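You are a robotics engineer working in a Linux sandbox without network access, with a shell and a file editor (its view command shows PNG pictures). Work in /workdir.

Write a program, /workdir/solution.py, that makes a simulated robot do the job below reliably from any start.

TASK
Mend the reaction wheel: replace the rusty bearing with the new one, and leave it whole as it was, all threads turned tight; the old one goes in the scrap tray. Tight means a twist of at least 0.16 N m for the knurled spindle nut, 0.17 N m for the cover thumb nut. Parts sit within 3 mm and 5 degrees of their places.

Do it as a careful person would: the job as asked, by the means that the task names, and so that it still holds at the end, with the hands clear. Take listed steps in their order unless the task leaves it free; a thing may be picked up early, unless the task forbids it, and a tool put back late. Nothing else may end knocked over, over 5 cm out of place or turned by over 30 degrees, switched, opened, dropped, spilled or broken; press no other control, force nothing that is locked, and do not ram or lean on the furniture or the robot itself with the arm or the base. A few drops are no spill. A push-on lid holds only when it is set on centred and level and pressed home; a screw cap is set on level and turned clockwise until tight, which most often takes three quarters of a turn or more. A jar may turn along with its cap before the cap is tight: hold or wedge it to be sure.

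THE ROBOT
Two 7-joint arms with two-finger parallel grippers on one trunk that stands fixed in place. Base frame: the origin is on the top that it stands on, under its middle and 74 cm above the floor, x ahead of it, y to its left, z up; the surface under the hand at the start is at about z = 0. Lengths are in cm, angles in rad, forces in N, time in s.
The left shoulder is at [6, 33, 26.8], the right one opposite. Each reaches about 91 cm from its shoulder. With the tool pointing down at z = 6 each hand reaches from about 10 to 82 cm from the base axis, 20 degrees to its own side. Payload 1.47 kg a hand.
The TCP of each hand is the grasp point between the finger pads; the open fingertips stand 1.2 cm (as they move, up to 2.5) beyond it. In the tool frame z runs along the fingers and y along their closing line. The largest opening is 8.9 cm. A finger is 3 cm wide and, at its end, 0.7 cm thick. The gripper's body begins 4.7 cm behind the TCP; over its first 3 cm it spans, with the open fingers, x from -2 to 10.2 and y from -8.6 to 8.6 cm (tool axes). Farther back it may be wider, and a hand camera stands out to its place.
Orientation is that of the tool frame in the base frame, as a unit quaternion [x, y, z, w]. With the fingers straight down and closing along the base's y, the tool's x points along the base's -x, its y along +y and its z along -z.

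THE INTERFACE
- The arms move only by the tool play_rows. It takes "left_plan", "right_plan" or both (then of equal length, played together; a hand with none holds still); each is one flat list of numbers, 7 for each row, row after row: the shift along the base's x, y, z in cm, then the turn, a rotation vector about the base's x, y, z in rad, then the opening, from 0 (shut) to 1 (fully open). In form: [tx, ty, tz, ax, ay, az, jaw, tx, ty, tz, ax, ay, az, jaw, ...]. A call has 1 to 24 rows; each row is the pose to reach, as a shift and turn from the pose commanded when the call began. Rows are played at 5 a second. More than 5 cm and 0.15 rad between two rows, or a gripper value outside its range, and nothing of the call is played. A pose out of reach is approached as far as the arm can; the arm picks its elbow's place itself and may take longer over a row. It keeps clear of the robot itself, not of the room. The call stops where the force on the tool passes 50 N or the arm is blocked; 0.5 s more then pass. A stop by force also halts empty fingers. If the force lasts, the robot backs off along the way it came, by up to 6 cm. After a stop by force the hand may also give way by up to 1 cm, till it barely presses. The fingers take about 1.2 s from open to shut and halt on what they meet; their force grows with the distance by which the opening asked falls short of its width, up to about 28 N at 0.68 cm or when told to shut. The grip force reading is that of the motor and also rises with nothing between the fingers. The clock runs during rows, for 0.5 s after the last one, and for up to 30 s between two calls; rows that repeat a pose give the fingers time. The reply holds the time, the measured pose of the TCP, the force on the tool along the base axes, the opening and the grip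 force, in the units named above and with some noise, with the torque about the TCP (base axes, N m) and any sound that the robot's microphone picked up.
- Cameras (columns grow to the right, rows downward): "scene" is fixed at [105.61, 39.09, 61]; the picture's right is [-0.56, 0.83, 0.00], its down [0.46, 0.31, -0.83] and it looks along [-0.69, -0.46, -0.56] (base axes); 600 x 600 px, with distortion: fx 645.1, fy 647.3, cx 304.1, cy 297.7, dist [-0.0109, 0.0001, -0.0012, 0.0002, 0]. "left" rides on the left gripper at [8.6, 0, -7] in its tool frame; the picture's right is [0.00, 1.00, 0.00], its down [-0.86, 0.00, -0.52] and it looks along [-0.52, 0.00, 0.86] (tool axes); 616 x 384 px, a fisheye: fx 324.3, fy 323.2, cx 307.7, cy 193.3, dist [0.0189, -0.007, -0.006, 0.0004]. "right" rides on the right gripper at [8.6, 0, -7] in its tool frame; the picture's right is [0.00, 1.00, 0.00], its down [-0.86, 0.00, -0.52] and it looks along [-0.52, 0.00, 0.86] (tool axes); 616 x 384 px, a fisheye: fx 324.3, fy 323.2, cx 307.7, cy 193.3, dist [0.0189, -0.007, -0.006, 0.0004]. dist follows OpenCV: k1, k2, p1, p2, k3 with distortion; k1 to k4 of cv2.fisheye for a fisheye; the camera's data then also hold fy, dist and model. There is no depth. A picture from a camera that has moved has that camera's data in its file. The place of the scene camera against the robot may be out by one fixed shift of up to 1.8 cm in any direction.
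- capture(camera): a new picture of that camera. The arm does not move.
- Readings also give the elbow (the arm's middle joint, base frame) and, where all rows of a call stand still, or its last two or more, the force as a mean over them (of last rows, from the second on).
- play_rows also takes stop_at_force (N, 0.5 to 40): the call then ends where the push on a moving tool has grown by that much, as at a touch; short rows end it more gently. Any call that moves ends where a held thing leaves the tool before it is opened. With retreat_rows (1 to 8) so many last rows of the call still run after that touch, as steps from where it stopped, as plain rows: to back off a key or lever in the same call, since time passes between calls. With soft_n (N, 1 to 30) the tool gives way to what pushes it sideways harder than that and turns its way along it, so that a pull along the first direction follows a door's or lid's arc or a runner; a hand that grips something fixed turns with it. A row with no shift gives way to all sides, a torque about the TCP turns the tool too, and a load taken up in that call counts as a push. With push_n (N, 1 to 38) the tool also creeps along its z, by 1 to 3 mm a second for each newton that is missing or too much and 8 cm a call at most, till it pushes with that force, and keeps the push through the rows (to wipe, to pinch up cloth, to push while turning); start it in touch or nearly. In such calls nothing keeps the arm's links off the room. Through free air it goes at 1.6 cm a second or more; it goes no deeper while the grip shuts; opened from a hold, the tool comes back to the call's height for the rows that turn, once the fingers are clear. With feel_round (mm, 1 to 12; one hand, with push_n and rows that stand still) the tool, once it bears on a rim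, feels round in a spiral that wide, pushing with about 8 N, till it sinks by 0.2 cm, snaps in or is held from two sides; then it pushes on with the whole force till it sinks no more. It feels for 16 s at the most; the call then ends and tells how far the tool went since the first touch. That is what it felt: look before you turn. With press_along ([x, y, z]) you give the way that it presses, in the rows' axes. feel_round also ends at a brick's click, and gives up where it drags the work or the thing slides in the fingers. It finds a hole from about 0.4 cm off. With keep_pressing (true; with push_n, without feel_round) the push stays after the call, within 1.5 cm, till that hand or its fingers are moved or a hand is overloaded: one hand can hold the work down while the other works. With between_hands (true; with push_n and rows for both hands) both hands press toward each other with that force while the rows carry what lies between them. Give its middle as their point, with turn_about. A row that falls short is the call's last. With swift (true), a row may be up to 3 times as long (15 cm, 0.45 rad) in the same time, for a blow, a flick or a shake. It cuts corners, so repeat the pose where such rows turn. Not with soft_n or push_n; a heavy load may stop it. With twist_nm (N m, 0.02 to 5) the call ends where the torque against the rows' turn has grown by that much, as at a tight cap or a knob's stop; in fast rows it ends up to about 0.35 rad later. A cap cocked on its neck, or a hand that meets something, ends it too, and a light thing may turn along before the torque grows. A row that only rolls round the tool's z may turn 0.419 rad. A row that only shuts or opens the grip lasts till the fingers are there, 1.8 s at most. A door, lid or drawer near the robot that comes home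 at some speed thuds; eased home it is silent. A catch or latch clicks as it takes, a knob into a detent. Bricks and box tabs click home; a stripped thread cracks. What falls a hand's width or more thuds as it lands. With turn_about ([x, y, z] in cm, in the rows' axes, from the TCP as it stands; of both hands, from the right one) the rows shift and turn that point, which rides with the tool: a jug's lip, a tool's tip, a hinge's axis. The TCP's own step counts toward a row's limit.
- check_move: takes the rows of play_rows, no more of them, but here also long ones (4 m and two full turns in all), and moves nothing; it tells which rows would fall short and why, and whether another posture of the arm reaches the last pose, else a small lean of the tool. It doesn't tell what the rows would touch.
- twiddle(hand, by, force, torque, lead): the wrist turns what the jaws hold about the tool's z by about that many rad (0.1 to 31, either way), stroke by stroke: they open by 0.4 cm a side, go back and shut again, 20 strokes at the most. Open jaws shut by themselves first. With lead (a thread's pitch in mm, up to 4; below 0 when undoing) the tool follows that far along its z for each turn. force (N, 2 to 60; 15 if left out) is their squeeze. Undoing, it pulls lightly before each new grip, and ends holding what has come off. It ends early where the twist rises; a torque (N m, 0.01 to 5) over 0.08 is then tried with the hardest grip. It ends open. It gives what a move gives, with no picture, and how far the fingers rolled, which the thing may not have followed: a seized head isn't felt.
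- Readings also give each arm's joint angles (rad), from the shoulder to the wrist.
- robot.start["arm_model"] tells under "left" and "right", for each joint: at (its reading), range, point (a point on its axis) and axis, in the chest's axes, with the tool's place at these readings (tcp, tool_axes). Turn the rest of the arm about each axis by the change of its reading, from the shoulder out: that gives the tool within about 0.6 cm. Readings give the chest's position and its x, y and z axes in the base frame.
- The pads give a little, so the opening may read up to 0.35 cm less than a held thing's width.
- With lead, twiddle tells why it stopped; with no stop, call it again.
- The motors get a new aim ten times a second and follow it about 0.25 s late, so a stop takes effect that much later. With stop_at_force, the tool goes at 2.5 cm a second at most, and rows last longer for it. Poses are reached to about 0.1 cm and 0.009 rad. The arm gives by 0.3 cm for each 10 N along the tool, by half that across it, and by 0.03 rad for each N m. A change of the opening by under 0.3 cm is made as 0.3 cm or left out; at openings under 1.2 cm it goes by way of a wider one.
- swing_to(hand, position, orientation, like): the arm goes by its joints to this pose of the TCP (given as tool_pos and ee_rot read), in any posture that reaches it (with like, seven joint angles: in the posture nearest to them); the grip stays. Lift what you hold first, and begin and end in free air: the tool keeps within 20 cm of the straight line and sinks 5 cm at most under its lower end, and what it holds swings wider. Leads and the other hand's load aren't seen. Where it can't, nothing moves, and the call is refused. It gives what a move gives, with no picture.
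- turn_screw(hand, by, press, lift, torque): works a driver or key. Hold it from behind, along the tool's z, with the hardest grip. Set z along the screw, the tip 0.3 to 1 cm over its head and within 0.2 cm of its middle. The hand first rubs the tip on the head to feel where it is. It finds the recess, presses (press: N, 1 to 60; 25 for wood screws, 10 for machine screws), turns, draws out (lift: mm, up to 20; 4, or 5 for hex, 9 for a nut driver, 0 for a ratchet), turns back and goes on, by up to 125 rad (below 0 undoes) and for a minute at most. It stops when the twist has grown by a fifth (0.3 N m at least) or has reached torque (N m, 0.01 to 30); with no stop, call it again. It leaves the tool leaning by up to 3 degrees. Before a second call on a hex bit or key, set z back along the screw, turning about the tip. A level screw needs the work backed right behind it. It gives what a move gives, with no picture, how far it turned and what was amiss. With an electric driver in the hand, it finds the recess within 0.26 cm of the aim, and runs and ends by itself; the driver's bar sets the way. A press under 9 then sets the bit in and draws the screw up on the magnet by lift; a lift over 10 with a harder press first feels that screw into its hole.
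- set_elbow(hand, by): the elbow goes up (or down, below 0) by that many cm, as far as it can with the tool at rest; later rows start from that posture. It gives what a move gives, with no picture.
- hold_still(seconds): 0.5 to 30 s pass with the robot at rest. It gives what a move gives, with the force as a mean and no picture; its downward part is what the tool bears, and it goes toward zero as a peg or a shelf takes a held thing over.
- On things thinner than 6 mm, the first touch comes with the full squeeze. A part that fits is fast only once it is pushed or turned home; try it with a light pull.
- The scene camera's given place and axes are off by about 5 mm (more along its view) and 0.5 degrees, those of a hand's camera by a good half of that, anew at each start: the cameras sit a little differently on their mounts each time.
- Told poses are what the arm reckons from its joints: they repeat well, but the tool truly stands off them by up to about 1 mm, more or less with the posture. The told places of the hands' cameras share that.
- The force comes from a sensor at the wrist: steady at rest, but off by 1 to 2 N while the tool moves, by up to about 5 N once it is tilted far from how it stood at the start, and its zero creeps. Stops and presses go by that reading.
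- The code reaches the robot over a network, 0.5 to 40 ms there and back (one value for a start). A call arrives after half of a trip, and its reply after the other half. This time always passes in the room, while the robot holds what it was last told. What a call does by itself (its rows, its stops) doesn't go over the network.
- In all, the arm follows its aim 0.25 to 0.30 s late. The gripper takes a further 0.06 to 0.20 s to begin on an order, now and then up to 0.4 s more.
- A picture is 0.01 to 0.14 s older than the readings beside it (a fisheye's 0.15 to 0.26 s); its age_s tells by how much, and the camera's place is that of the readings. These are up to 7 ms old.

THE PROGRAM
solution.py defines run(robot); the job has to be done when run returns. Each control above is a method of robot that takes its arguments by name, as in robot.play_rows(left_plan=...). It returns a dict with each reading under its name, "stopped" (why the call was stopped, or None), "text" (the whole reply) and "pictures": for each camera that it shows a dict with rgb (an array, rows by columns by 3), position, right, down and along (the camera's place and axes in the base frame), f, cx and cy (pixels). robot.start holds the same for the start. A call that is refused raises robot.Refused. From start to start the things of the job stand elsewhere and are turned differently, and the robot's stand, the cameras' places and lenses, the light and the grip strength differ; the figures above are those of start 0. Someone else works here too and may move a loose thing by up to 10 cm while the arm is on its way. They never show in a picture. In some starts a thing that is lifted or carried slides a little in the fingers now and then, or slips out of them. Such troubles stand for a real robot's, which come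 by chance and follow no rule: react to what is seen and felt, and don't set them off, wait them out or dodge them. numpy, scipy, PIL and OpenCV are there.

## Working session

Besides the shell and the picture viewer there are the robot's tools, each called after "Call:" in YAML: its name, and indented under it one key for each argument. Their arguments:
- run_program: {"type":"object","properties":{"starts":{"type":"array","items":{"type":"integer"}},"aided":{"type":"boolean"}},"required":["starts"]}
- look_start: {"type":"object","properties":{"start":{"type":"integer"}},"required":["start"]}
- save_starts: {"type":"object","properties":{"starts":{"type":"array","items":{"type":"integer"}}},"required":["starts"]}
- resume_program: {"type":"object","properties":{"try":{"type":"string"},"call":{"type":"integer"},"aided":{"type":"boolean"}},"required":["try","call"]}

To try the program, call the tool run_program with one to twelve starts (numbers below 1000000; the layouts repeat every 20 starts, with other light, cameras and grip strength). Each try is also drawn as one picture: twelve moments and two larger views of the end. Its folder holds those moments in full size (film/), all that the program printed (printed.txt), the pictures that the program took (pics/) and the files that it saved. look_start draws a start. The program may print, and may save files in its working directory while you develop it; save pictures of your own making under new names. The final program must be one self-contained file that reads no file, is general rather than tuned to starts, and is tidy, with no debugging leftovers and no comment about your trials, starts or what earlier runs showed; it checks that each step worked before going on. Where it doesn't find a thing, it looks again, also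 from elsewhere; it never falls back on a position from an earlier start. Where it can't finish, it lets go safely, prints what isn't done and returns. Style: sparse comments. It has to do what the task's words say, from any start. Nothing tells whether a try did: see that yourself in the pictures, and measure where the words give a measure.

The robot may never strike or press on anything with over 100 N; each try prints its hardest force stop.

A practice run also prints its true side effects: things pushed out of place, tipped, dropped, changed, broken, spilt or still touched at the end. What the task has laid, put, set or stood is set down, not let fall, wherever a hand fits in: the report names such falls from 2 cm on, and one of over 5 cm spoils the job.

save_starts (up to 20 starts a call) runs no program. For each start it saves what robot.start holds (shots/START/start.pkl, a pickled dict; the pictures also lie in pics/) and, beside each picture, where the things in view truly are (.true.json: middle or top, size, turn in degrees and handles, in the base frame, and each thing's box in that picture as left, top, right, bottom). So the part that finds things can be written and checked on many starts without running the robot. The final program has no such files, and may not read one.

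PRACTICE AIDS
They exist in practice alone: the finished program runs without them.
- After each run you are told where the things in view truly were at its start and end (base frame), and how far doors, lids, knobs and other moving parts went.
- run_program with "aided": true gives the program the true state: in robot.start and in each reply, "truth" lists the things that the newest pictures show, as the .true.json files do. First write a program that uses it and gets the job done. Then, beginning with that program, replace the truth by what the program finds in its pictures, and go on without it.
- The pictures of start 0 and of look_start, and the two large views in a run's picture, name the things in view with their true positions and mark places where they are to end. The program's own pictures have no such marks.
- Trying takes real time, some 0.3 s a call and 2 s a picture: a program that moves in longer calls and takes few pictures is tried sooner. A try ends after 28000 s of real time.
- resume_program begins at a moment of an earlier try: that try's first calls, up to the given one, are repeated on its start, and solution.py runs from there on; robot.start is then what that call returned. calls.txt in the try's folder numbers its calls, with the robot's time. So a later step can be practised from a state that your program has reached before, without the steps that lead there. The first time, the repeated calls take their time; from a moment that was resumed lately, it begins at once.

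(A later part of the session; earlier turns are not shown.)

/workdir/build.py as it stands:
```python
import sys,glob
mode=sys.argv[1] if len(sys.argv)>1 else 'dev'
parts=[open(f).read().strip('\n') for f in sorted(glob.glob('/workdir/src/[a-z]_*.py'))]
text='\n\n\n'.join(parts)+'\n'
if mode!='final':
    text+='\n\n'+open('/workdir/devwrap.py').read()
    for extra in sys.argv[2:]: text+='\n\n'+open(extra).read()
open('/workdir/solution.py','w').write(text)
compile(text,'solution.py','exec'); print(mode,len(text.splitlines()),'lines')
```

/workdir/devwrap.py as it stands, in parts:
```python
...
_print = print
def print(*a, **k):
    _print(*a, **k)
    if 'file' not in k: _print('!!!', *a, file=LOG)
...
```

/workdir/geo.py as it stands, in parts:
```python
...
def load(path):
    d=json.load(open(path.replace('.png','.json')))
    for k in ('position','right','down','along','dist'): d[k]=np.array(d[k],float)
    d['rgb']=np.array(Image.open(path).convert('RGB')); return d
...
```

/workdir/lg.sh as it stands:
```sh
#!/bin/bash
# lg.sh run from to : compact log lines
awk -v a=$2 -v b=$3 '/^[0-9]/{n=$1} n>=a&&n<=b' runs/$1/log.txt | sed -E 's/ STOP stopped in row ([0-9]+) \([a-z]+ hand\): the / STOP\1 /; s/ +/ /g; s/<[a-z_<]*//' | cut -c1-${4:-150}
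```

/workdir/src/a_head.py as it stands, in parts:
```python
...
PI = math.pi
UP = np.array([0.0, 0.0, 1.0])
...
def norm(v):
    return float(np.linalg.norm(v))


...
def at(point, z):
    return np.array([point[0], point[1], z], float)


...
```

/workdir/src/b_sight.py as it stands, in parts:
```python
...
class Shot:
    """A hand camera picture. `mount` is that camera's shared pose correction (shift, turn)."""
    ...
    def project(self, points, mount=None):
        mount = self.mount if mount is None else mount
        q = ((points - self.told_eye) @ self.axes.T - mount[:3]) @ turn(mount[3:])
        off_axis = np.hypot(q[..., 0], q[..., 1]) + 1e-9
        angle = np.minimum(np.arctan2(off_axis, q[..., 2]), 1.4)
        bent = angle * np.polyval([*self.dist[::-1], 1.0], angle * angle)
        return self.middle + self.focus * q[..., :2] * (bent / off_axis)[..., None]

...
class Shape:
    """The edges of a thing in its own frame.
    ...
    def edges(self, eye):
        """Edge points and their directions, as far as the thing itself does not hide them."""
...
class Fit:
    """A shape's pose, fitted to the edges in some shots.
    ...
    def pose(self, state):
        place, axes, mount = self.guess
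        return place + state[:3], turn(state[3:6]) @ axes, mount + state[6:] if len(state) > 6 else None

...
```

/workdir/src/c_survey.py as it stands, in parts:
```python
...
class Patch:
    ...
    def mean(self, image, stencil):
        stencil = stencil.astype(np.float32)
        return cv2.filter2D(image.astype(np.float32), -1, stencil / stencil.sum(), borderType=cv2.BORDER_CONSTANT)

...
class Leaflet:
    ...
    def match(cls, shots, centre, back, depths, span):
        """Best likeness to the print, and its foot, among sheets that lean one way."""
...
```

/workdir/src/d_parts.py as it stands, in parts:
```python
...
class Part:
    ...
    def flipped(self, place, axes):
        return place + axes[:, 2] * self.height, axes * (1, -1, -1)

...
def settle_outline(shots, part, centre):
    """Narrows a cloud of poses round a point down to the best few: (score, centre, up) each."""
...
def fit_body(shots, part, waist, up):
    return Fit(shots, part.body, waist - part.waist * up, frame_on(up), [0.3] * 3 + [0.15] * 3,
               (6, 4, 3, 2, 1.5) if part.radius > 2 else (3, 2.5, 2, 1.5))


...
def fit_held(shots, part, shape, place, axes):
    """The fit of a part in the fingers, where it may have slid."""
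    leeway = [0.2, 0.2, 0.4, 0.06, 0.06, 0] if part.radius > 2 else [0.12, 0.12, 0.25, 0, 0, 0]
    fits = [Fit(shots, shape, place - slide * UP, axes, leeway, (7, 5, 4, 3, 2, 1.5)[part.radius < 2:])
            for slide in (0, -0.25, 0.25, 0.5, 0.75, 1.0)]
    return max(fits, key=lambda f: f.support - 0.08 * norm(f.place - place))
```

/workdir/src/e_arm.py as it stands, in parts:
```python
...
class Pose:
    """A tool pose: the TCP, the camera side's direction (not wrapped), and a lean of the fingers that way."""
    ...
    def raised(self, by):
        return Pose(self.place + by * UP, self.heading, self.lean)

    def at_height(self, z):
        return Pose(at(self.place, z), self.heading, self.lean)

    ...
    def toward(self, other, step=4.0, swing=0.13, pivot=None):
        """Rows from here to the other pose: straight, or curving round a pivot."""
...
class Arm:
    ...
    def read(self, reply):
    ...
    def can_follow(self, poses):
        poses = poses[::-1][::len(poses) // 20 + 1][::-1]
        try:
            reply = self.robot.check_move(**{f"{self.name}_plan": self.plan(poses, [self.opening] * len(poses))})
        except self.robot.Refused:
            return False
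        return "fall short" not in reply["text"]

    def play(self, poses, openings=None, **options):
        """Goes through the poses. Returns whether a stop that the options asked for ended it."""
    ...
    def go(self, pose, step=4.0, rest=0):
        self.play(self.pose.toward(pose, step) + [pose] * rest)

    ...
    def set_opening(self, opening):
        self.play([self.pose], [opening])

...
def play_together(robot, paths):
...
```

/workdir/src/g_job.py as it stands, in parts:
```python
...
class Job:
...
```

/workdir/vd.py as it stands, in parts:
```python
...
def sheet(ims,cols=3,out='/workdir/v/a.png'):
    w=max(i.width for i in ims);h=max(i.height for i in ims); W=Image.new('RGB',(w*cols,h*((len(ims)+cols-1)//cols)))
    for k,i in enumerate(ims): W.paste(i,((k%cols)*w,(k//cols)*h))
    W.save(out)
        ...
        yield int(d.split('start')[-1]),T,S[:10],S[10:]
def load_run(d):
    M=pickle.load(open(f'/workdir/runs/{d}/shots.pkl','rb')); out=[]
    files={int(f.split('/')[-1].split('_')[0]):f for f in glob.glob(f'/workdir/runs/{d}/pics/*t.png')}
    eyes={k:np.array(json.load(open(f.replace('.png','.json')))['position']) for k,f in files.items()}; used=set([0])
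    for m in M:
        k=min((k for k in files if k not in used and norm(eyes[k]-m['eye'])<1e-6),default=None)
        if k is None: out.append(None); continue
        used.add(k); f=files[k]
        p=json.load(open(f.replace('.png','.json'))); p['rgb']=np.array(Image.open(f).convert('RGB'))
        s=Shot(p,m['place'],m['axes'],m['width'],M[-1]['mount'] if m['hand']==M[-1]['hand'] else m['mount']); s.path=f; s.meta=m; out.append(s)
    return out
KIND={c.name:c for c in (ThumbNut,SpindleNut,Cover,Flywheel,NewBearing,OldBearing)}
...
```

```bash
cd /workdir && cat > x_meet.py <<'EOF'
def real_run(robot):
    job = Job(robot); L, R = job.arms
    _print(robot.start['arm_model']['left'])
    for z, x in ((36, 36),):
        goals = {a: Pose((x, 12 * a.side, z), 0) for a in job.arms}
        play_together(robot, {a: a.pose.toward(a.pose.at_height(z)) for a in job.arms})
        goals = {a: Pose((x, 12 * a.side, z), -a.side * PI / 2, PI / 2) for a in job.arms}
        for a in job.arms:
            _print(a.name, 'pose', a.pose.heading, a.roll, a.can_follow(a.pose.toward(goals[a])))
        for a in job.arms:
            a.play(a.pose.toward(goals[a]) + [goals[a]]); _print(a.name, a.place, a.elbow, a.roll)
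        L.set_opening(4.0); R.set_opening(5.0)
        L.go(Pose((x, 2.5, z), -PI / 2, PI / 2))
        for y in (-6, -4, -3.2, -2.6, -2.3):
            g = Pose((x, y, z), PI / 2, PI / 2)
            _print(y, R.can_follow([g]), end=' ')
            try: R.play(R.pose.toward(g, 0.5) + [g], stop_at_force=5)
            except Trouble as t: _print(t)
            _print(R.place, R.force, R.elbow)
        robot.capture(camera='scene'); robot.capture(camera='right')
        for zz in (30, 25, 20, 16):
            _print(zz, [a.can_follow([a.pose.at_height(zz).raised(0)]) for a in job.arms])
EOF
python3 build.py dev x_meet.py
```

```text
dev 2095 lines
```

Call:
run_program:
  starts: [7]
  aided: true

```text
start 7: the program ran to its end; ended at 27 s after 29 calls; force stops 0; side effects: none; picture: runs/030_start7/film.png
truly, at the start (base frame, cm): new bearing middle [20.0, -13.2, 0.7], turned -2.0 degrees; domed wheel cover middle [8.7, -10.5, 6.9], turned 90.0 degrees; cover thumb nut middle [8.7, -17.3, 6.6], turned 90.0 degrees; cover thumb nut middle [8.7, -3.7, 6.6], turned 90.0 degrees; scrap top [11.4, 12.7, 0.4], turned -145.0 degrees
truly, at the end (base frame, cm): new bearing middle [20.0, -13.2, 0.7], turned -2.0 degrees; domed wheel cover middle [8.7, -10.5, 6.9], turned 90.0 degrees; cover thumb nut middle [8.7, -17.3, 6.6], turned 90.0 degrees; cover thumb nut middle [8.7, -3.7, 6.6], turned 90.0 degrees; scrap top [11.4, 12.7, 0.4], turned -145.0 degrees; scrap tray middle [11.4, 12.7, 1.3], turned -145.0 degrees
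{'at': [0.77737, 0.15935, 0.13544, 1.44478, -0.02217, 1.53781, -2.23018], 'range': [[-3.05433, 3.05433], [-2.02458, 2.05949], [-3.05433, 3.05433], [-0.05236, 3.15905], [-3.05433, 3.05433], [-1.65806, 3.10669], [-3.05433, 3.05433]], 'point': [[6.0, 33.0, 0.0], [6.0, 33.0, 0.0], [9.31, 29.74, 28.93], [12.48, 25.63, 28.11], [33.72, -1.52, 34.77], [33.72, -1.52, 34.77], [38.39, -7.54, 25.07]], 'axis': [[0.0, 0.0, -1.0], [0.7014, 0.7128, 0.0], [-0.113, 0.1112, -0.9873], [0.79, 0.6127, -0.0214], [-0.612, 0.7902, 0.0317], [0.7906, 0.6123, 0.0008], [-0.0013, 0.0005, 1.0]], 'slides': [False, False, False, False, False, False, False], 'tcp': [38.41, -7.54, 10.09], 'tool_axes': [[-1.0, 0.0005, -0.0013], [0.0005, 1.0, -0.0005], [0.0013, -0.0005, -1.0]]}
left pose -3.1415926535897936 -2.231 True
right pose -3.141592653589794 -2.56 True
left [36.01 12.02 36.05] [-1.91 36.69 55.21] -2.22
right [ 35.98 -11.96  35.98] [  8.1  -62.01  20.5 ] 0.958
-6 True [36.02 -5.96 35.99] [1.6 0.6 0.4] [ 14.3  -61.49  25.3 ]
-4 True [36.05 -3.99 36.04] [1.6 0.3 0.5] [ 16.61 -60.78  26.69]
-3.2 True [36.   -3.21 36.03] [1.8 0.6 0.4] [ 17.38 -60.52  27.2 ]
-2.6 True [36.05 -2.64 36.03] [1.6 0.6 0.5] [ 18.11 -60.21  27.6 ]
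-2.3 True [36.02 -2.33 36.01] [1.7 0.6 0.6] [ 18.49 -60.    27.79]
30 [True, True]
25 [True, True]
20 [True, True]
16 [True, True]
```

View /workdir/runs/030_start7/film.png

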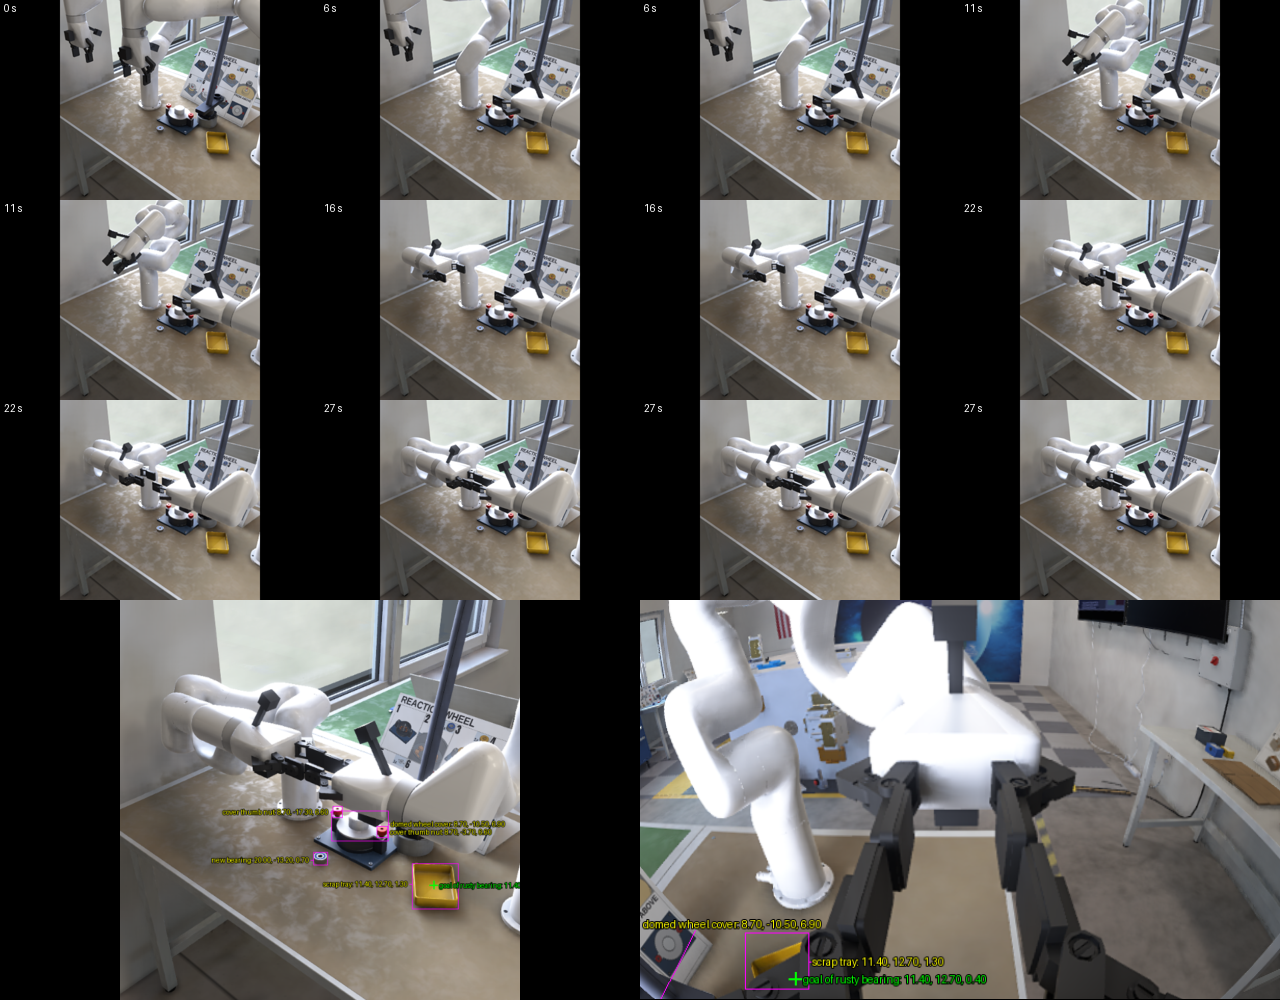

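```bash
cd /workdir && ./lg.sh 030_start7 1 30 170; grep -n "spindle nut" runs/028_start126/log.txt runs/028_start132/log.txt | grep -E "check_load|DROP|fallen|!!!" | cut -c1-170 | head -50
```

```text
1 1 l 1 [38.45 -7.52 35.99] h3.14 l0.002 F[-0.3 0.0 0.3] T[0.00 -0.05 0.00] w8.88 j-2.23 e54 
1 1 r 1 [37.50 -41.56 36.02] h3.14 l0.000 F[-0.1 -0.3 0.2] T[0.04 0.00 0.00] w8.88 j2.56 e53 
4 6 l 19 [36.01 12.02 36.05] h0.00 l1.571 F[0.4 0.1 -0.5] T[-0.06 0.01 -0.05] w8.88 j-2.22 e55 
5 11 r 24 [36.52 -23.34 36.00] h-0.23 l0.967 F[-0.1 -0.4 -0.2] T[0.05 -0.06 -0.04] w8.88 j0.86 e41 
6 15 r 16 [35.98 -11.96 35.98] h0.00 l1.571 F[1.6 0.5 0.1] T[-0.02 0.05 0.21] w8.88 j-0.96 e20 
7 16 l set_opening 1 [36.02 12.00 36.04] h0.00 l1.571 F[0.3 0.2 -0.3] T[-0.05 0.00 -0.02] w4.04 j-2.22 e55 
8 18 r set_opening 1 [35.96 -11.97 35.98] h0.00 l1.571 F[1.5 0.6 0.1] T[-0.04 0.05 0.20] w5.01 j-0.96 e20 
9 19 l 3 [35.91 2.44 36.04] h0.00 l1.571 F[0.1 0.2 -0.1] T[-0.01 0.01 0.00] w4.04 j-2.25 e55 
11 22 r 13 stop_=5 [36.02 -5.96 35.99] h0.00 l1.571 F[1.6 0.6 0.4] T[-0.08 0.05 0.20] w5.01 j-0.98 e25 
13 24 r 5 stop_=5 [36.05 -3.99 36.04] h0.00 l1.571 F[1.6 0.3 0.5] T[-0.09 0.06 0.22] w5.01 j-0.97 e26 
15 25 r 3 stop_=5 [36.00 -3.21 36.03] h0.00 l1.571 F[1.8 0.6 0.4] T[-0.07 0.05 0.23] w5.01 j-0.97 e27 
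17 26 r 3 stop_=5 [36.05 -2.64 36.03] h0.00 l1.571 F[1.6 0.6 0.5] T[-0.09 0.05 0.21] w5.01 j-0.97 e27 
19 27 r 2 stop_=5 [36.02 -2.33 36.01] h0.00 l1.571 F[1.7 0.6 0.6] T[-0.12 0.05 0.22] w5.01 j-0.97 e27 
END calls 29 real 26 cpu 1
runs/028_start126/log.txt:297:   DROP spindle nut off row 15 at [32.49 42.18 6.25] from wheel 25.0
runs/028_start126/log.txt:299:!!! the spindle nut slipped out of the fingers
runs/028_start126/log.txt:309:   fallen spindle nut shot 60 n 3 span 16 at [34.05 39.10 0.75] tilt 0 sup 0.63 err [-0.05 0.20 -0.05] yaw 119.0 tilt 180
runs/028_start126/log.txt:316:   fallen spindle nut shot 63 n 3 span 2.42 at [34.05 39.03 0.75] tilt 0 sup 0.60 err [-0.05 0.13 -0.05] yaw 119.0 tilt 180
runs/028_start126/log.txt:466:   DROP spindle nut on row 15 at [55.22 37.02 5.89] from wheel 29.7
runs/028_start126/log.txt:468:!!! the spindle nut slipped out of the fingers
runs/028_start126/log.txt:478:   fallen spindle nut shot 88 n 3 span 16 at [62.33 37.32 0.46] tilt 0 sup 0.66 err [0.03 0.12 -0.34] yaw -121.0 tilt 180 BAD
runs/028_start126/log.txt:485:   fallen spindle nut shot 91 n 3 span 2.42 NONE err [0.03 0.12 0.41] yaw -121.0 tilt 180 BAD
runs/028_start126/log.txt:494:   fallen spindle nut shot 94 n 3 span 2.42 at [62.25 37.29 0.75] tilt 0 sup 0.55 err [-0.05 0.09 -0.05] yaw -121.0 tilt 180
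runs/028_start126/log.txt:518:!!! the spindle nut shifted in the fingers
runs/028_start126/log.txt:587:!!! Stopped: giving up on the spindle nut. Not done: fit the spindle nut; fit the cover; fit the thumb nut; fit the thumb nut; check that th
runs/028_start132/log.txt:158:   DROP spindle nut off row 4 at [47.99 8.09 10.25] from wheel 5.1
runs/028_start132/log.txt:160:!!! the spindle nut slipped out of the fingers
runs/028_start132/log.txt:171:   fallen spindle nut shot 24 n 3 span 16 at [46.66 5.70 6.20] tilt 56 sup 0.62 err [-0.04 -0.20 -0.20] yaw 12.0 tilt 126
runs/028_start132/log.txt:178:   fallen spindle nut shot 27 n 3 span 2.42 at [46.67 5.71 6.24] tilt 56 sup 0.49 err [-0.03 -0.19 -0.16] yaw 12.0 tilt 126
runs/028_start132/log.txt:439:!!! the spindle nut does not catch its thread
runs/028_start132/log.txt:490:!!! the spindle nut does not catch its thread
runs/028_start132/log.txt:534:!!! the spindle nut does not catch its thread
runs/028_start132/log.txt:576:!!! the spindle nut does not catch its thread
runs/028_start132/log.txt:591:!!! the spindle nut shifted in the fingers
runs/028_start132/log.txt:647:!!! Stopped: giving up on the spindle nut. Not done: fit the spindle nut; fit the cover; fit the thumb nut; fit the thumb nut; check that th
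```

```bash
cd /workdir && cat > t20.py <<'EOF'
from vd import *
ims=[]
def crop(s,c,text,size=90,k=2.4):
    u,v=s.project(np.array(c)[None])[0]
    im=Image.fromarray(s.rgb).crop((int(u-size/2),int(v-size/2),int(u+size/2),int(v+size/2))).resize((int(size*k),int(size*k)),Image.BICUBIC)
    ImageDraw.Draw(im).text((2,2),text,fill=(255,255,0)); return im
for run,kind in (('028_start126','spindle nut'),('028_start132','spindle nut'),('028_start122','spindle nut'),('028_start120','thumb nut')):
    S=load_run(run); n=0
    for i,s in enumerate(S):
        if s is None: continue
        for t in s.meta['truth'] or []:
            if kind in t['name'] and 'centre' in t and norm(s.eye-t['centre'])<23 and (t['tilt']>170 or n<1):
                held=bool(s.meta['load'])
                if held or n<3:
                    ims.append(crop(s,t['centre'],'%s:%d t%d %s'%(run[-3:],i,t['tilt'],'H'*held))); n+=1
        if n>=6: break
sheet(ims,6)
EOF
python3 t20.py
```

```text
(no output)
```

View /workdir/v/a.png

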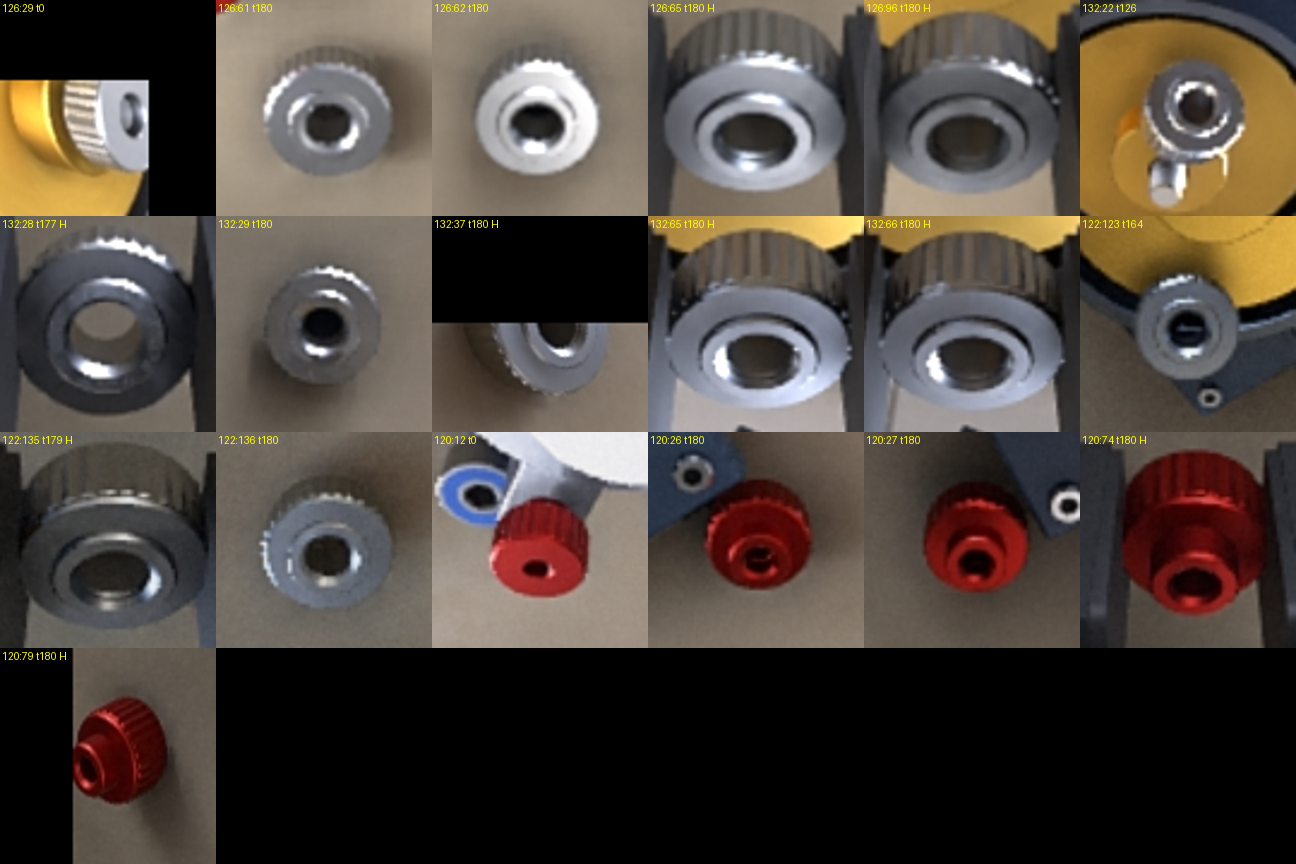

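```bash
cd /workdir && cat > t21.py <<'EOF'
from vd import *
COL={ 'thumb nut': Shape([(0,0,0.65,0,0.7),(0,0,1.18,0.7,2.0)],[(0,0,0.65,0),(0,0,0.42,0),(0,0,0.65,0.7)],spacing=0.2),
      'spindle nut': Shape([(0,0,0.85,0,0.23),(0,0,1.38,0.23,1.5)],[(0,0,0.85,0),(0,0,0.85,0.23)],spacing=0.2)}
out={}
runs=sorted(d.split('/')[-1] for d in glob.glob('runs/028_*')+glob.glob('runs/027_*'))
for run in runs:
    try: S=load_run(run)
    except Exception as e: continue
    for i,s in enumerate(S):
        if s is None or not s.meta['load'] or s.meta['load'][0] not in COL or 'check_load' not in s.meta['who']: continue
        name,off,ax=s.meta['load']; part=KIND[name]()
        place,axes=s.tool_place+s.tool_axes@off,s.tool_axes@ax
        ts=[t for t in s.meta['truth'] or [] if name in t['name'] and 'centre' in t and norm(t['centre']-place)<3]
        if not ts: continue
        t=ts[0]
        if axes[2,2]<0: place,axes=part.flipped(place,axes)
        up=fit_held([s],part,part.body,place,axes); dn=fit_held([s],part,part.body,*part.flipped(place,axes))
        c=Fit([s],COL[name],dn.place,dn.axes,[0.05]*3+[0]*3,(2,1.5))
        out.setdefault((name,'up' if t['tilt']<45 else 'down' if t['tilt']>135 else 'side'),[]).append((c.support,up.support,dn.support,run[-3:],i,t['tilt']))
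for k,v in sorted(out.items()):
    v.sort(reverse=k[1]=='up'); print(k,len(v)); print('   ',' | '.join('%.2f u%.2f d%.2f %s:%d t%d'%x for x in v[:12]))
EOF
python3 t21.py
```

```text
Shell command timed out.
Tool interaction exceeded 880.0 seconds.
```

```bash

```

```text
(no output)
```

```bash
cd /workdir; ps aux --sort=-%cpu | head -5 | cut -c1-200; free -m; ls runs/028_start135/pics | wc -l; du -sh runs; df -h /workdir | tail -1
```

```text
USER       PID %CPU %MEM    VSZ   RSS TTY      STAT START   TIME COMMAND
root        51  3.0  0.0      0     0 ?        S    15:05  13:04 [kswapd0]
root         1  0.5  0.3  67728 13280 ?        S<Ll 15:05   2:23 /process_api --firecracker-init --addr 0.0.0.0:2024 --max-ws-buffer-size 32768 --block-local-connections --log-vsock-port 5002 --contro
root      8118  0.4  0.0      0     0 ?        I    21:59   0:04 [kworker/0:1-cgroup_pidlist_destroy]
               total        used        free      shared  buff/cache   available
Mem:            3984         298        3759          13         100        3686
Swap:              0           0           0
1970
2.7G	runs
/dev/vda        252G  4.1G   78G   6% /
```

```bash
cd /workdir && python3 - <<'EOF'
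s=open('vd.py').read()
a=s.index('def load_run'); b=s.index('KIND=')
s=s[:a]+'''import resource; resource.setrlimit(resource.RLIMIT_AS,(3<<30,3<<30))
class Lazy:
    def __init__(s,d):
        s.M=M=pickle.load(open(f'/workdir/runs/{d}/shots.pkl','rb')); s.files=[]
        files=sorted(glob.glob(f'/workdir/runs/{d}/pics/*t.png'),key=lambda f:int(f.split('/')[-1].split('_')[0])); files=[f for f in files if not f.split('/')[-1].startswith('000_')]
        eyes=np.array([json.load(open(f.replace('.png','.json')))['position'] for f in files]); free=np.ones(len(files),bool)
        for m in M:
            k=np.flatnonzero(free&(np.abs(eyes-m['eye']).max(1)<1e-6)) if len(files) else []
            s.files.append(files[k[0]] if len(k) else None); free[k[:1]]=False
    def __len__(s): return len(s.M)
    def __getitem__(s,i):
        if isinstance(i,slice): return [s[j] for j in range(*i.indices(len(s)))]
        f,m=s.files[i],s.M[i]
        if f is None: return None
        p=json.load(open(f.replace('.png','.json'))); p['rgb']=np.array(Image.open(f).convert('RGB'))
        mount=next((q['mount'] for q in s.M[::-1] if q['hand']==m['hand']))
        o=Shot(p,m['place'],m['axes'],m['width'],mount); o.path=f; o.meta=m; return o
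load_run=Lazy
'''+s[b:]
open('vd.py','w').write(s)
s=open('t21.py').read()
s=s.replace("""    for i,s in enumerate(S):
        if s is None or not s.meta['load'] or s.meta['load'][0] not in COL or 'check_load' not in s.meta['who']: continue
""","""    for i,m in enumerate(S.M[:400]):
        if not m['load'] or m['load'][0] not in COL or 'check_load' not in m['who']: continue
        s=S[i]
        if s is None: continue
""")
open('t21.py','w').write(s)
EOF
time timeout 500 python3 t21.py
```

```text
('spindle nut', 'down') 9
    0.47 u0.53 d0.49 132:66 t180 | 0.47 u0.52 d0.48 132:67 t180 | 0.48 u0.54 d0.50 132:68 t179 | 0.52 u0.59 d0.61 122:135 t179 | 0.53 u0.53 d0.50 132:65 t180 | 0.56 u0.48 d0.52 132:69 t179 | 0.57 u0.59 d0.71 126:65 t180 | 0.58 u0.54 d0.51 132:28 t177 | 0.62 u0.55 d0.68 126:96 t180
('spindle nut', 'up') 26
    0.16 u0.51 d0.27 102:35 t1 | 0.13 u0.45 d0.21 113:22 t0 | 0.13 u0.86 d0.44 108:45 t0 | 0.12 u0.57 d0.37 109:22 t0 | 0.10 u0.64 d0.36 104:22 t0 | 0.10 u0.68 d0.41 128:29 t1 | 0.08 u0.59 d0.32 102:22 t0 | 0.08 u0.60 d0.36 120:81 t0 | 0.08 u0.43 d0.26 103:22 t0 | 0.08 u0.62 d0.36 106:22 t0 | 0.08 u0.55 d0.32 105:22 t0 | 0.07 u0.56 d0.39 122:175 t0
('thumb nut', 'down') 4
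    0.35 u0.39 d0.34 122:33 t180 | 0.38 u0.30 d0.44 135:317 t180 | 0.66 u0.47 d0.37 122:112 t180 | 0.71 u0.52 d0.51 120:74 t180
('thumb nut', 'up') 53
    0.24 u0.70 d0.28 109:16 t0 | 0.24 u0.66 d0.21 104:44 t0 | 0.23 u0.69 d0.22 113:57 t0 | 0.23 u0.63 d0.27 123:31 t1 | 0.22 u0.58 d0.25 104:18 t0 | 0.22 u0.78 d0.21 123:103 t0 | 0.22 u0.66 d0.28 112:18 t0 | 0.22 u0.70 d0.28 106:18 t0 | 0.21 u0.69 d0.22 105:18 t0 | 0.21 u0.69 d0.23 123:22 t1 | 0.21 u0.51 d0.26 104:16 t0 | 0.21 u0.61 d0.24 102:16 t0
real	0m15.398s
user	0m14.499s
sys	0m0.285s
```

```bash
cd /workdir && cat > t22.py <<'EOF'
from vd import *
import re
VAR={'thumb nut':[Shape([(0,0,0.65,0,0.7),(0,0,1.18,0.7,2.0)],c,spacing=0.2) for c in ([(0,0,0.65,0),(0,0,0.42,0),(0,0,0.65,0.7)],[(0,0,0.65,0),(0,0,0.65,0.7)],[(0,0,0.65,0)],[(0,0,0.65,0),(0,0,0.42,0)])],
     'spindle nut':[Shape([(0,0,0.85,0,0.23),(0,0,1.38,0.23,1.5)],c,spacing=0.2) for c in ([(0,0,0.85,0),(0,0,0.85,0.23)],[(0,0,0.85,0)],[(0,0,0.85,0),(0,0,0.61,0),(0,0,0.85,0.23)])]}
out={}
for run in sorted(d.split('/')[-1] for d in glob.glob('runs/028_*')):
    try: S=load_run(run)
    except Exception: continue
    seen={}
    for l in open(f'runs/{run}/log.txt'):
        m=re.match(r' +fallen (thumb nut|spindle nut) shot (\d+) n (\d+) span (\S+) at \[(.*?)\].* tilt (\d+)$',l)
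        if not m: continue
        name,k,n,span,c,tilt=m[1],int(m[2]),int(m[3]),float(m[4]),np.array(m[5].split(),float),int(m[6])
        key=(name,span<5,tuple(c[:2].round(0)),tilt)
        if key in seen or 60<tilt<120: continue
        seen[key]=1; part=KIND[name](); shots=S[k-n+1:k+1]
        if None in shots: continue
        score,centre,up=settle_outline(shots,part,c); waist=centre+(part.waist-part.height/2)*up
        fits=sorted((fit_body(shots,part,waist,u) for u in (up,-up,UP,-UP)),key=lambda f:-f.support)
        top=next(f for f in fits if f.axes[2,2]>0); dn=next(f for f in fits if f.axes[2,2]<0)
        w=top.place+part.waist*top.axes[:,2]
        dn2=fit_body(shots,part,w,-top.axes[:,2]); dn=max(dn,dn2,key=lambda f:f.support)
        cs=[Fit(shots,v,dn.place,dn.axes,[0.05]*3+[0]*3,(2,1.5)).support for v in VAR[name]]
        out.setdefault((name,tilt>90,span<5),[]).append('%s:%d t%d up%.2f(z%.1f) dn%.2f(t%.0f) c '%(run[-3:],k,tilt,top.support,top.place[2],dn.support,np.degrees(dn.tilt))+' '.join('%.2f'%c for c in cs))
for k,v in sorted(out.items()): print(k); print('   '+'\n   '.join(v[:12]))
EOF
time timeout 500 python3 t22.py; cat t19.py | head -30
```

```text
('spindle nut', False, False)
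   122:170 t0 up0.68(z0.0) dn0.41(t178) c 0.06 0.06 0.15
   123:44 t0 up0.64(z-0.0) dn0.38(t180) c 0.05 0.05 0.13
   123:74 t0 up0.27(z-1.2) dn0.23(t179) c 0.15 0.10 0.17
   128:24 t0 up0.61(z-0.1) dn0.41(t177) c 0.06 0.05 0.17
   135:395 t0 up0.33(z-1.0) dn0.30(t174) c 0.21 0.17 0.22
   135:432 t0 up0.50(z1.1) dn0.30(t174) c 0.17 0.18 0.16
('spindle nut', False, True)
   122:173 t0 up0.57(z-0.0) dn0.40(t178) c 0.07 0.06 0.20
   123:47 t0 up0.18(z-0.1) dn0.18(t92) c 0.12 0.15 0.12
   123:77 t0 up0.26(z-1.0) dn0.24(t177) c 0.18 0.21 0.17
   128:27 t0 up0.24(z-0.9) dn0.24(t176) c 0.18 0.19 0.21
   135:398 t0 up0.23(z-0.9) dn0.24(t177) c 0.17 0.20 0.19
   135:435 t0 up0.48(z1.1) dn0.31(t179) c 0.07 0.06 0.14
('spindle nut', True, False)
   122:125 t164 up0.63(z5.0) dn0.51(t167) c 0.33 0.43 0.34
   126:60 t180 up0.60(z-0.2) dn0.45(t175) c 0.21 0.19 0.22
   132:24 t126 up0.61(z5.8) dn0.54(t123) c 0.41 0.39 0.41
('spindle nut', True, True)
   122:128 t164 up0.66(z5.0) dn0.57(t165) c 0.43 0.39 0.44
   126:63 t180 up0.26(z-0.7) dn0.29(t178) c 0.31 0.29 0.31
   126:94 t180 up0.27(z-0.8) dn0.23(t146) c 0.09 0.07 0.10
   132:27 t126 up0.48(z5.8) dn0.52(t126) c 0.42 0.53 0.45
('thumb nut', False, False)
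   123:26 t0 up0.67(z-0.0) dn0.38(t179) c 0.10 0.08 0.05 0.09
   123:99 t0 up0.60(z5.6) dn0.37(t177) c 0.18 0.22 0.19 0.15
   126:20 t0 up0.60(z5.5) dn0.41(t175) c 0.06 0.05 0.07 0.07
   133:34 t51 up0.54(z0.3) dn0.37(t129) c 0.14 0.18 0.24 0.16
('thumb nut', False, True)
   123:29 t0 up0.62(z-0.1) dn0.43(t176) c 0.15 0.17 0.17 0.15
   123:102 t0 up0.61(z5.6) dn0.38(t179) c 0.17 0.20 0.21 0.17
   126:23 t0 up0.66(z5.5) dn0.37(t179) c 0.06 0.08 0.12 0.07
   133:37 t51 up0.43(z0.5) dn0.34(t126) c 0.14 0.16 0.14 0.11
('thumb nut', True, False)
   125:39 t180 up0.53(z-0.9) dn0.60(t176) c 0.30 0.42 0.42 0.26
   125:60 t180 up0.53(z-0.8) dn0.64(t177) c 0.34 0.52 0.52 0.29
   135:144 t180 up0.52(z-0.6) dn0.62(t176) c 0.35 0.42 0.45 0.34
   135:372 t180 up0.51(z-0.8) dn0.60(t177) c 0.38 0.51 0.53 0.34
('thumb nut', True, True)
   135:383 t180 up0.48(z-0.7) dn0.53(t177) c 0.33 0.40 0.38 0.32
   135:696 t180 up0.46(z-0.8) dn0.54(t178) c 0.30 0.37 0.42 0.27
from vd import *
def groups(S):
    G = [s for s in S if s and ('search' in s.meta['who'] or 'look_cl' in s.meta['who'])]
    return [G[i:i + 3] for i in range(0, len(G) - 2, 3)]
for d, gis, name in (('023_start8', (0,1), 'flywheel'), ('023_start8', (1,), 'cover'), ('023_start17', (0,1), 'cover'), ('023_start4', (0,), 'flywheel'), ('019_start4', (0,), 'cover'),('027_start106',(0,1,2,3),'flywheel'),('027_start101',(0,1),'cover'),('027_start108',(0,1),'flywheel'),('027_start100',(0,1),'flywheel')):
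  GG=groups(load_run(d))
  for gi in gis:
    G=GG[gi]; K = KIND[name](); T = [t for s in G for t in true_parts(s) if t[0].name == name]
    if not T: continue
    t=T[0][3]; c=np.array(t['centre'])
    f=find_fallen(G,K,c,4,lambda p:True)
    if not f: print(d,gi,'none'); continue
    up=f.axes[:,2]*np.sign(f.axes[2,2]); waist=f.place+K.waist*f.axes[:,2]
    a=fit_body(G,K,waist,up); b=fit_body(G,K,waist,-up)
    crown=Shape(K.shape.solids,[q for q in K.shape.circles if q[3]>3],spacing=0.2)
    print(d,gi,name,t['tilt'],'up %.2f down %.2f'%(a.support,b.support),'crown %.2f'%Fit(G,crown,a.place,a.axes,[0.03]*3+[0]*3,(2,1.5)).support,'ears',[bool(with_ears(G,K,x)) for x in (a,b)])
real	0m15.092s
user	0m14.974s
sys	0m0.216s
```

```bash
cd /workdir && cat > t23.py <<'EOF'
from vd import *
ims=[]
U=Shape([(0,0,4.52,0.1,1.6)],[(0,0,4.52,0),(0,0,3.7,0),(0,0,2.03,0),(0,0,1.65,0)],spacing=0.5)
for run in ('027_start106','028_start120','028_start128'):
    S=load_run(run); n=0
    for i,m in enumerate(S.M):
        for t in m['truth'] or []:
            if 'flywheel' in t['name'] and t.get('tilt',0)>170 and norm(m['eye']-t['centre'])<24 and n<3:
                s=S[i]; c=np.array(t['centre']); n+=1
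                u,v=s.project(c[None]+1.0*UP)[0]; size=170;k=2.4
                im=Image.fromarray(s.rgb).crop((int(u-size/2),int(v-size/2),int(u+size/2),int(v+size/2))).resize((int(size*k),int(size*k)),Image.BICUBIC)
                D=ImageDraw.Draw(im); D.text((2,2),'%s:%d'%(run[-3:],i),fill=(255,255,0))
                ax=np.diag([1.,-1,-1]); pl=at(c,3.1); loc,_=U.edges((s.eye-pl)@ax)
                if n!=2:
                  for a,b in (s.project(pl+loc@ax.T)+0.5-(int(u-size/2),int(v-size/2)))*k: D.ellipse([a-1,b-1,a+1,b+1],fill=(0,255,0))
                ims.append(im)
sheet(ims,3)
EOF
timeout 300 python3 t23.py
```

```text
(no output)
```

View /workdir/v/a.png

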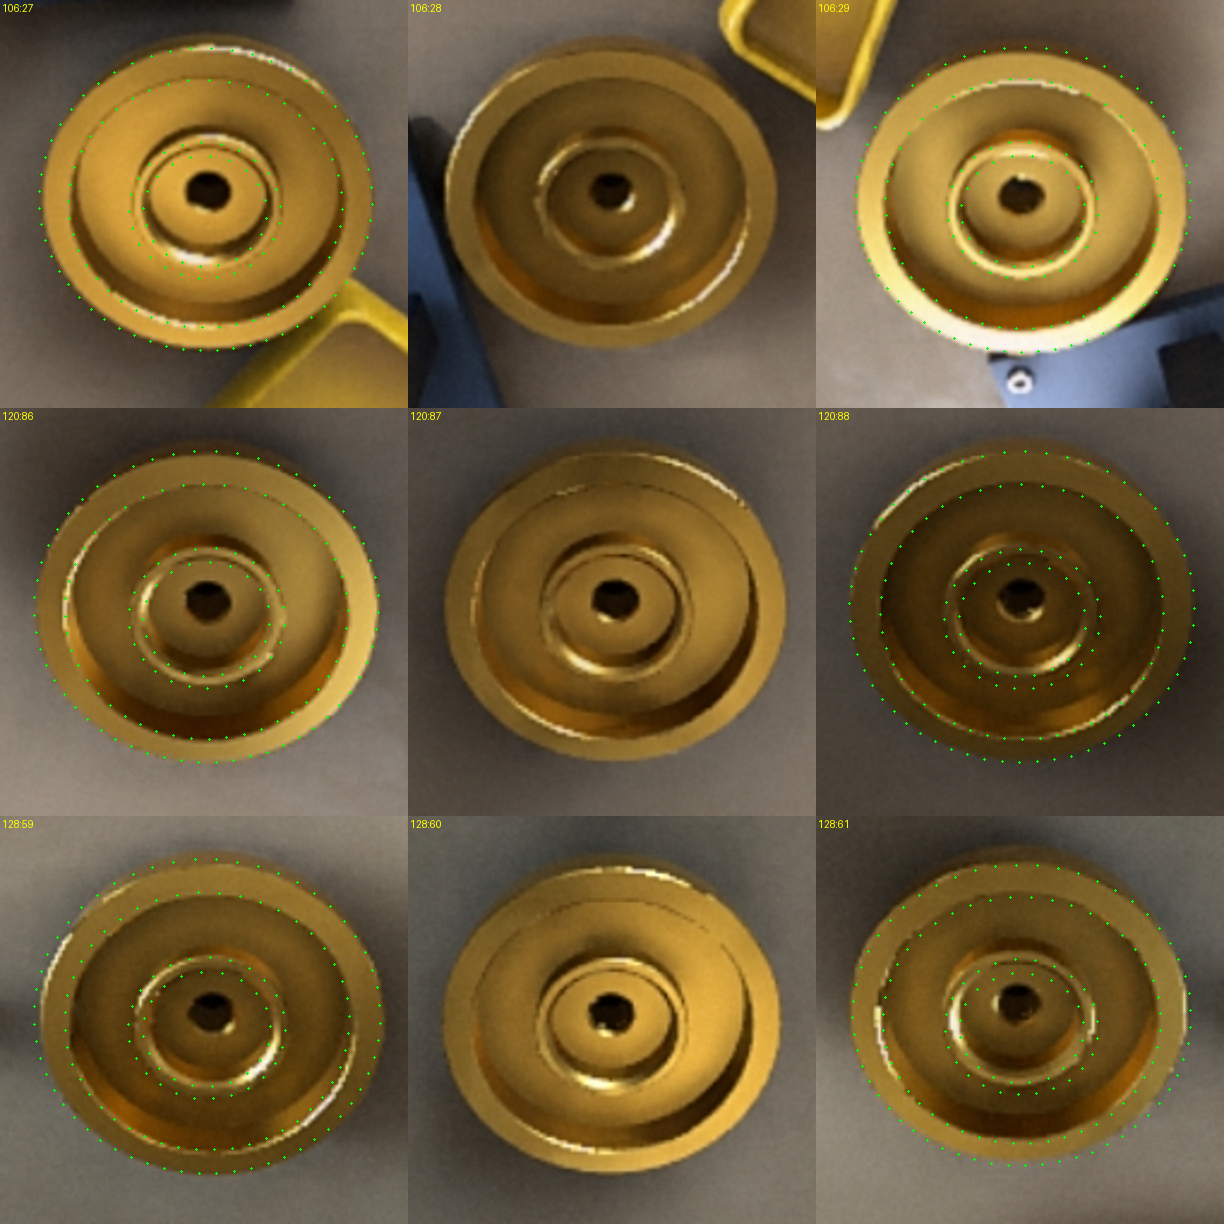

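```bash
cd /workdir && cat > t24.py <<'EOF'
from vd import *
sets=[]
U=Shape([(0,0,4.52,0.1,1.6)],[(0,0,4.5,0),(0,0,3.7,0),(0,0,4.52,1.6)],spacing=0.3)
for run,ks in (('027_start106',(27,28,29)),('028_start120',(86,87,88)),('028_start128',(59,60,61))):
    S=load_run(run); G=[S[k] for k in ks]
    c=[np.array(t['centre']) for t in G[0].meta['truth'] if 'flywheel' in t['name']][0]
    f=Fit(G,U,at(c,3.1),np.diag([1.,-1,-1]),[0.3,0.3,0.1,0,0,0],(4,3,2,1.5)); print(f.place-at(c,3.1),f.support); sets.append((G,f))
R=np.arange(1.5,2.15,0.05); Z=np.arange(0,1.5,0.1)
print('     '+' '.join('%4.2f'%r for r in R))
for z in Z:
    print('%.1f  '%z+' '.join('%4.0f'%(100*np.mean([Fit(G,Shape([],[(0,0,r,z)],spacing=0.15),f.place,f.axes,[0]*6,(1.5,)).support for G,f in sets])) for r in R))
EOF
timeout 500 python3 t24.py; grep -n "=== STEP\|!!!" runs/027_start106/log.txt | head -20; ls runs/027_start106/*.pkl
```

```text
[ 0.108 -0.016 -0.026] 0.721017062664032
[ 0.013 -0.074 -0.051] 0.7258565425872803
[-0.096  0.131 -0.058] 0.6988186240196228
     1.50 1.55 1.60 1.65 1.70 1.75 1.80 1.85 1.90 1.95 2.00 2.05 2.10
0.0    25   18   24   36   48   46   38   43   49   42   25   25   35
0.1    38   31   27   38   42   45   48   37   38   43   40   32   38
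0.2    35   47   48   36   31   44   58   38   20   41   53   49   37
0.3    20   53   68   42   20   47   53   34   23   33   56   56   39
0.4    15   44   66   52   34   43   43   28   31   48   53   46   41
0.5    26   34   47   52   60   42   29   25   35   53   51   32   35
0.6    36   34   29   44   59   53   28   25   44   52   39   31   34
0.7    41   34   29   33   43   46   40   37   46   43   29   31   41
0.8    50   42   35   30   28   33   47   53   49   33   23   28   50
0.9    49   54   42   27   20   27   44   57   49   33   20   38   50
1.0    41   56   51   30   20   27   40   46   43   34   29   46   48
1.1    31   44   52   43   29   31   35   34   31   32   43   53   44
1.2    25   28   43   52   47   34   29   26   25   30   52   54   38
1.3    23   20   29   50   57   43   27   20   22   37   49   48   33
1.4    20   21   27   39   52   46   34   20   26   40   40   32   30
38:=== STEP put_aside thumb nut call 54 real 107 cpu 10
79:=== STEP put_aside thumb nut call 98 real 199 cpu 11
116:=== STEP put_aside cover call 138 real 283 cpu 12
136:=== STEP put_aside spindle nut call 159 real 304 cpu 13
172:=== STEP put_aside flywheel call 198 real 381 cpu 14
181:!!! the flywheel slipped out of the fingers
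204:!!! the fingers missed the flywheel
228:!!! the fingers missed the flywheel
253:!!! the fingers missed the flywheel
277:!!! the fingers missed the flywheel
301:!!! the fingers missed the flywheel
324:!!! the fingers missed the flywheel
346:!!! the fingers met something at the flywheel
373:!!! the fingers missed the flywheel
397:!!! the fingers missed the flywheel
399:!!! Stopped: giving up on the flywheel. Not done: take off the flywheel; lay the rusty bearing in the tray; fit the new bearing; fit the flywheel; fit the spindle nut; fit the cover; fit the thumb nut; fit the thumb nut; check that the first thumb nut is still tight.
runs/027_start106/shots.pkl
runs/027_start106/state_138.pkl
runs/027_start106/state_159.pkl
runs/027_start106/state_198.pkl
runs/027_start106/state_54.pkl
runs/027_start106/state_98.pkl
```

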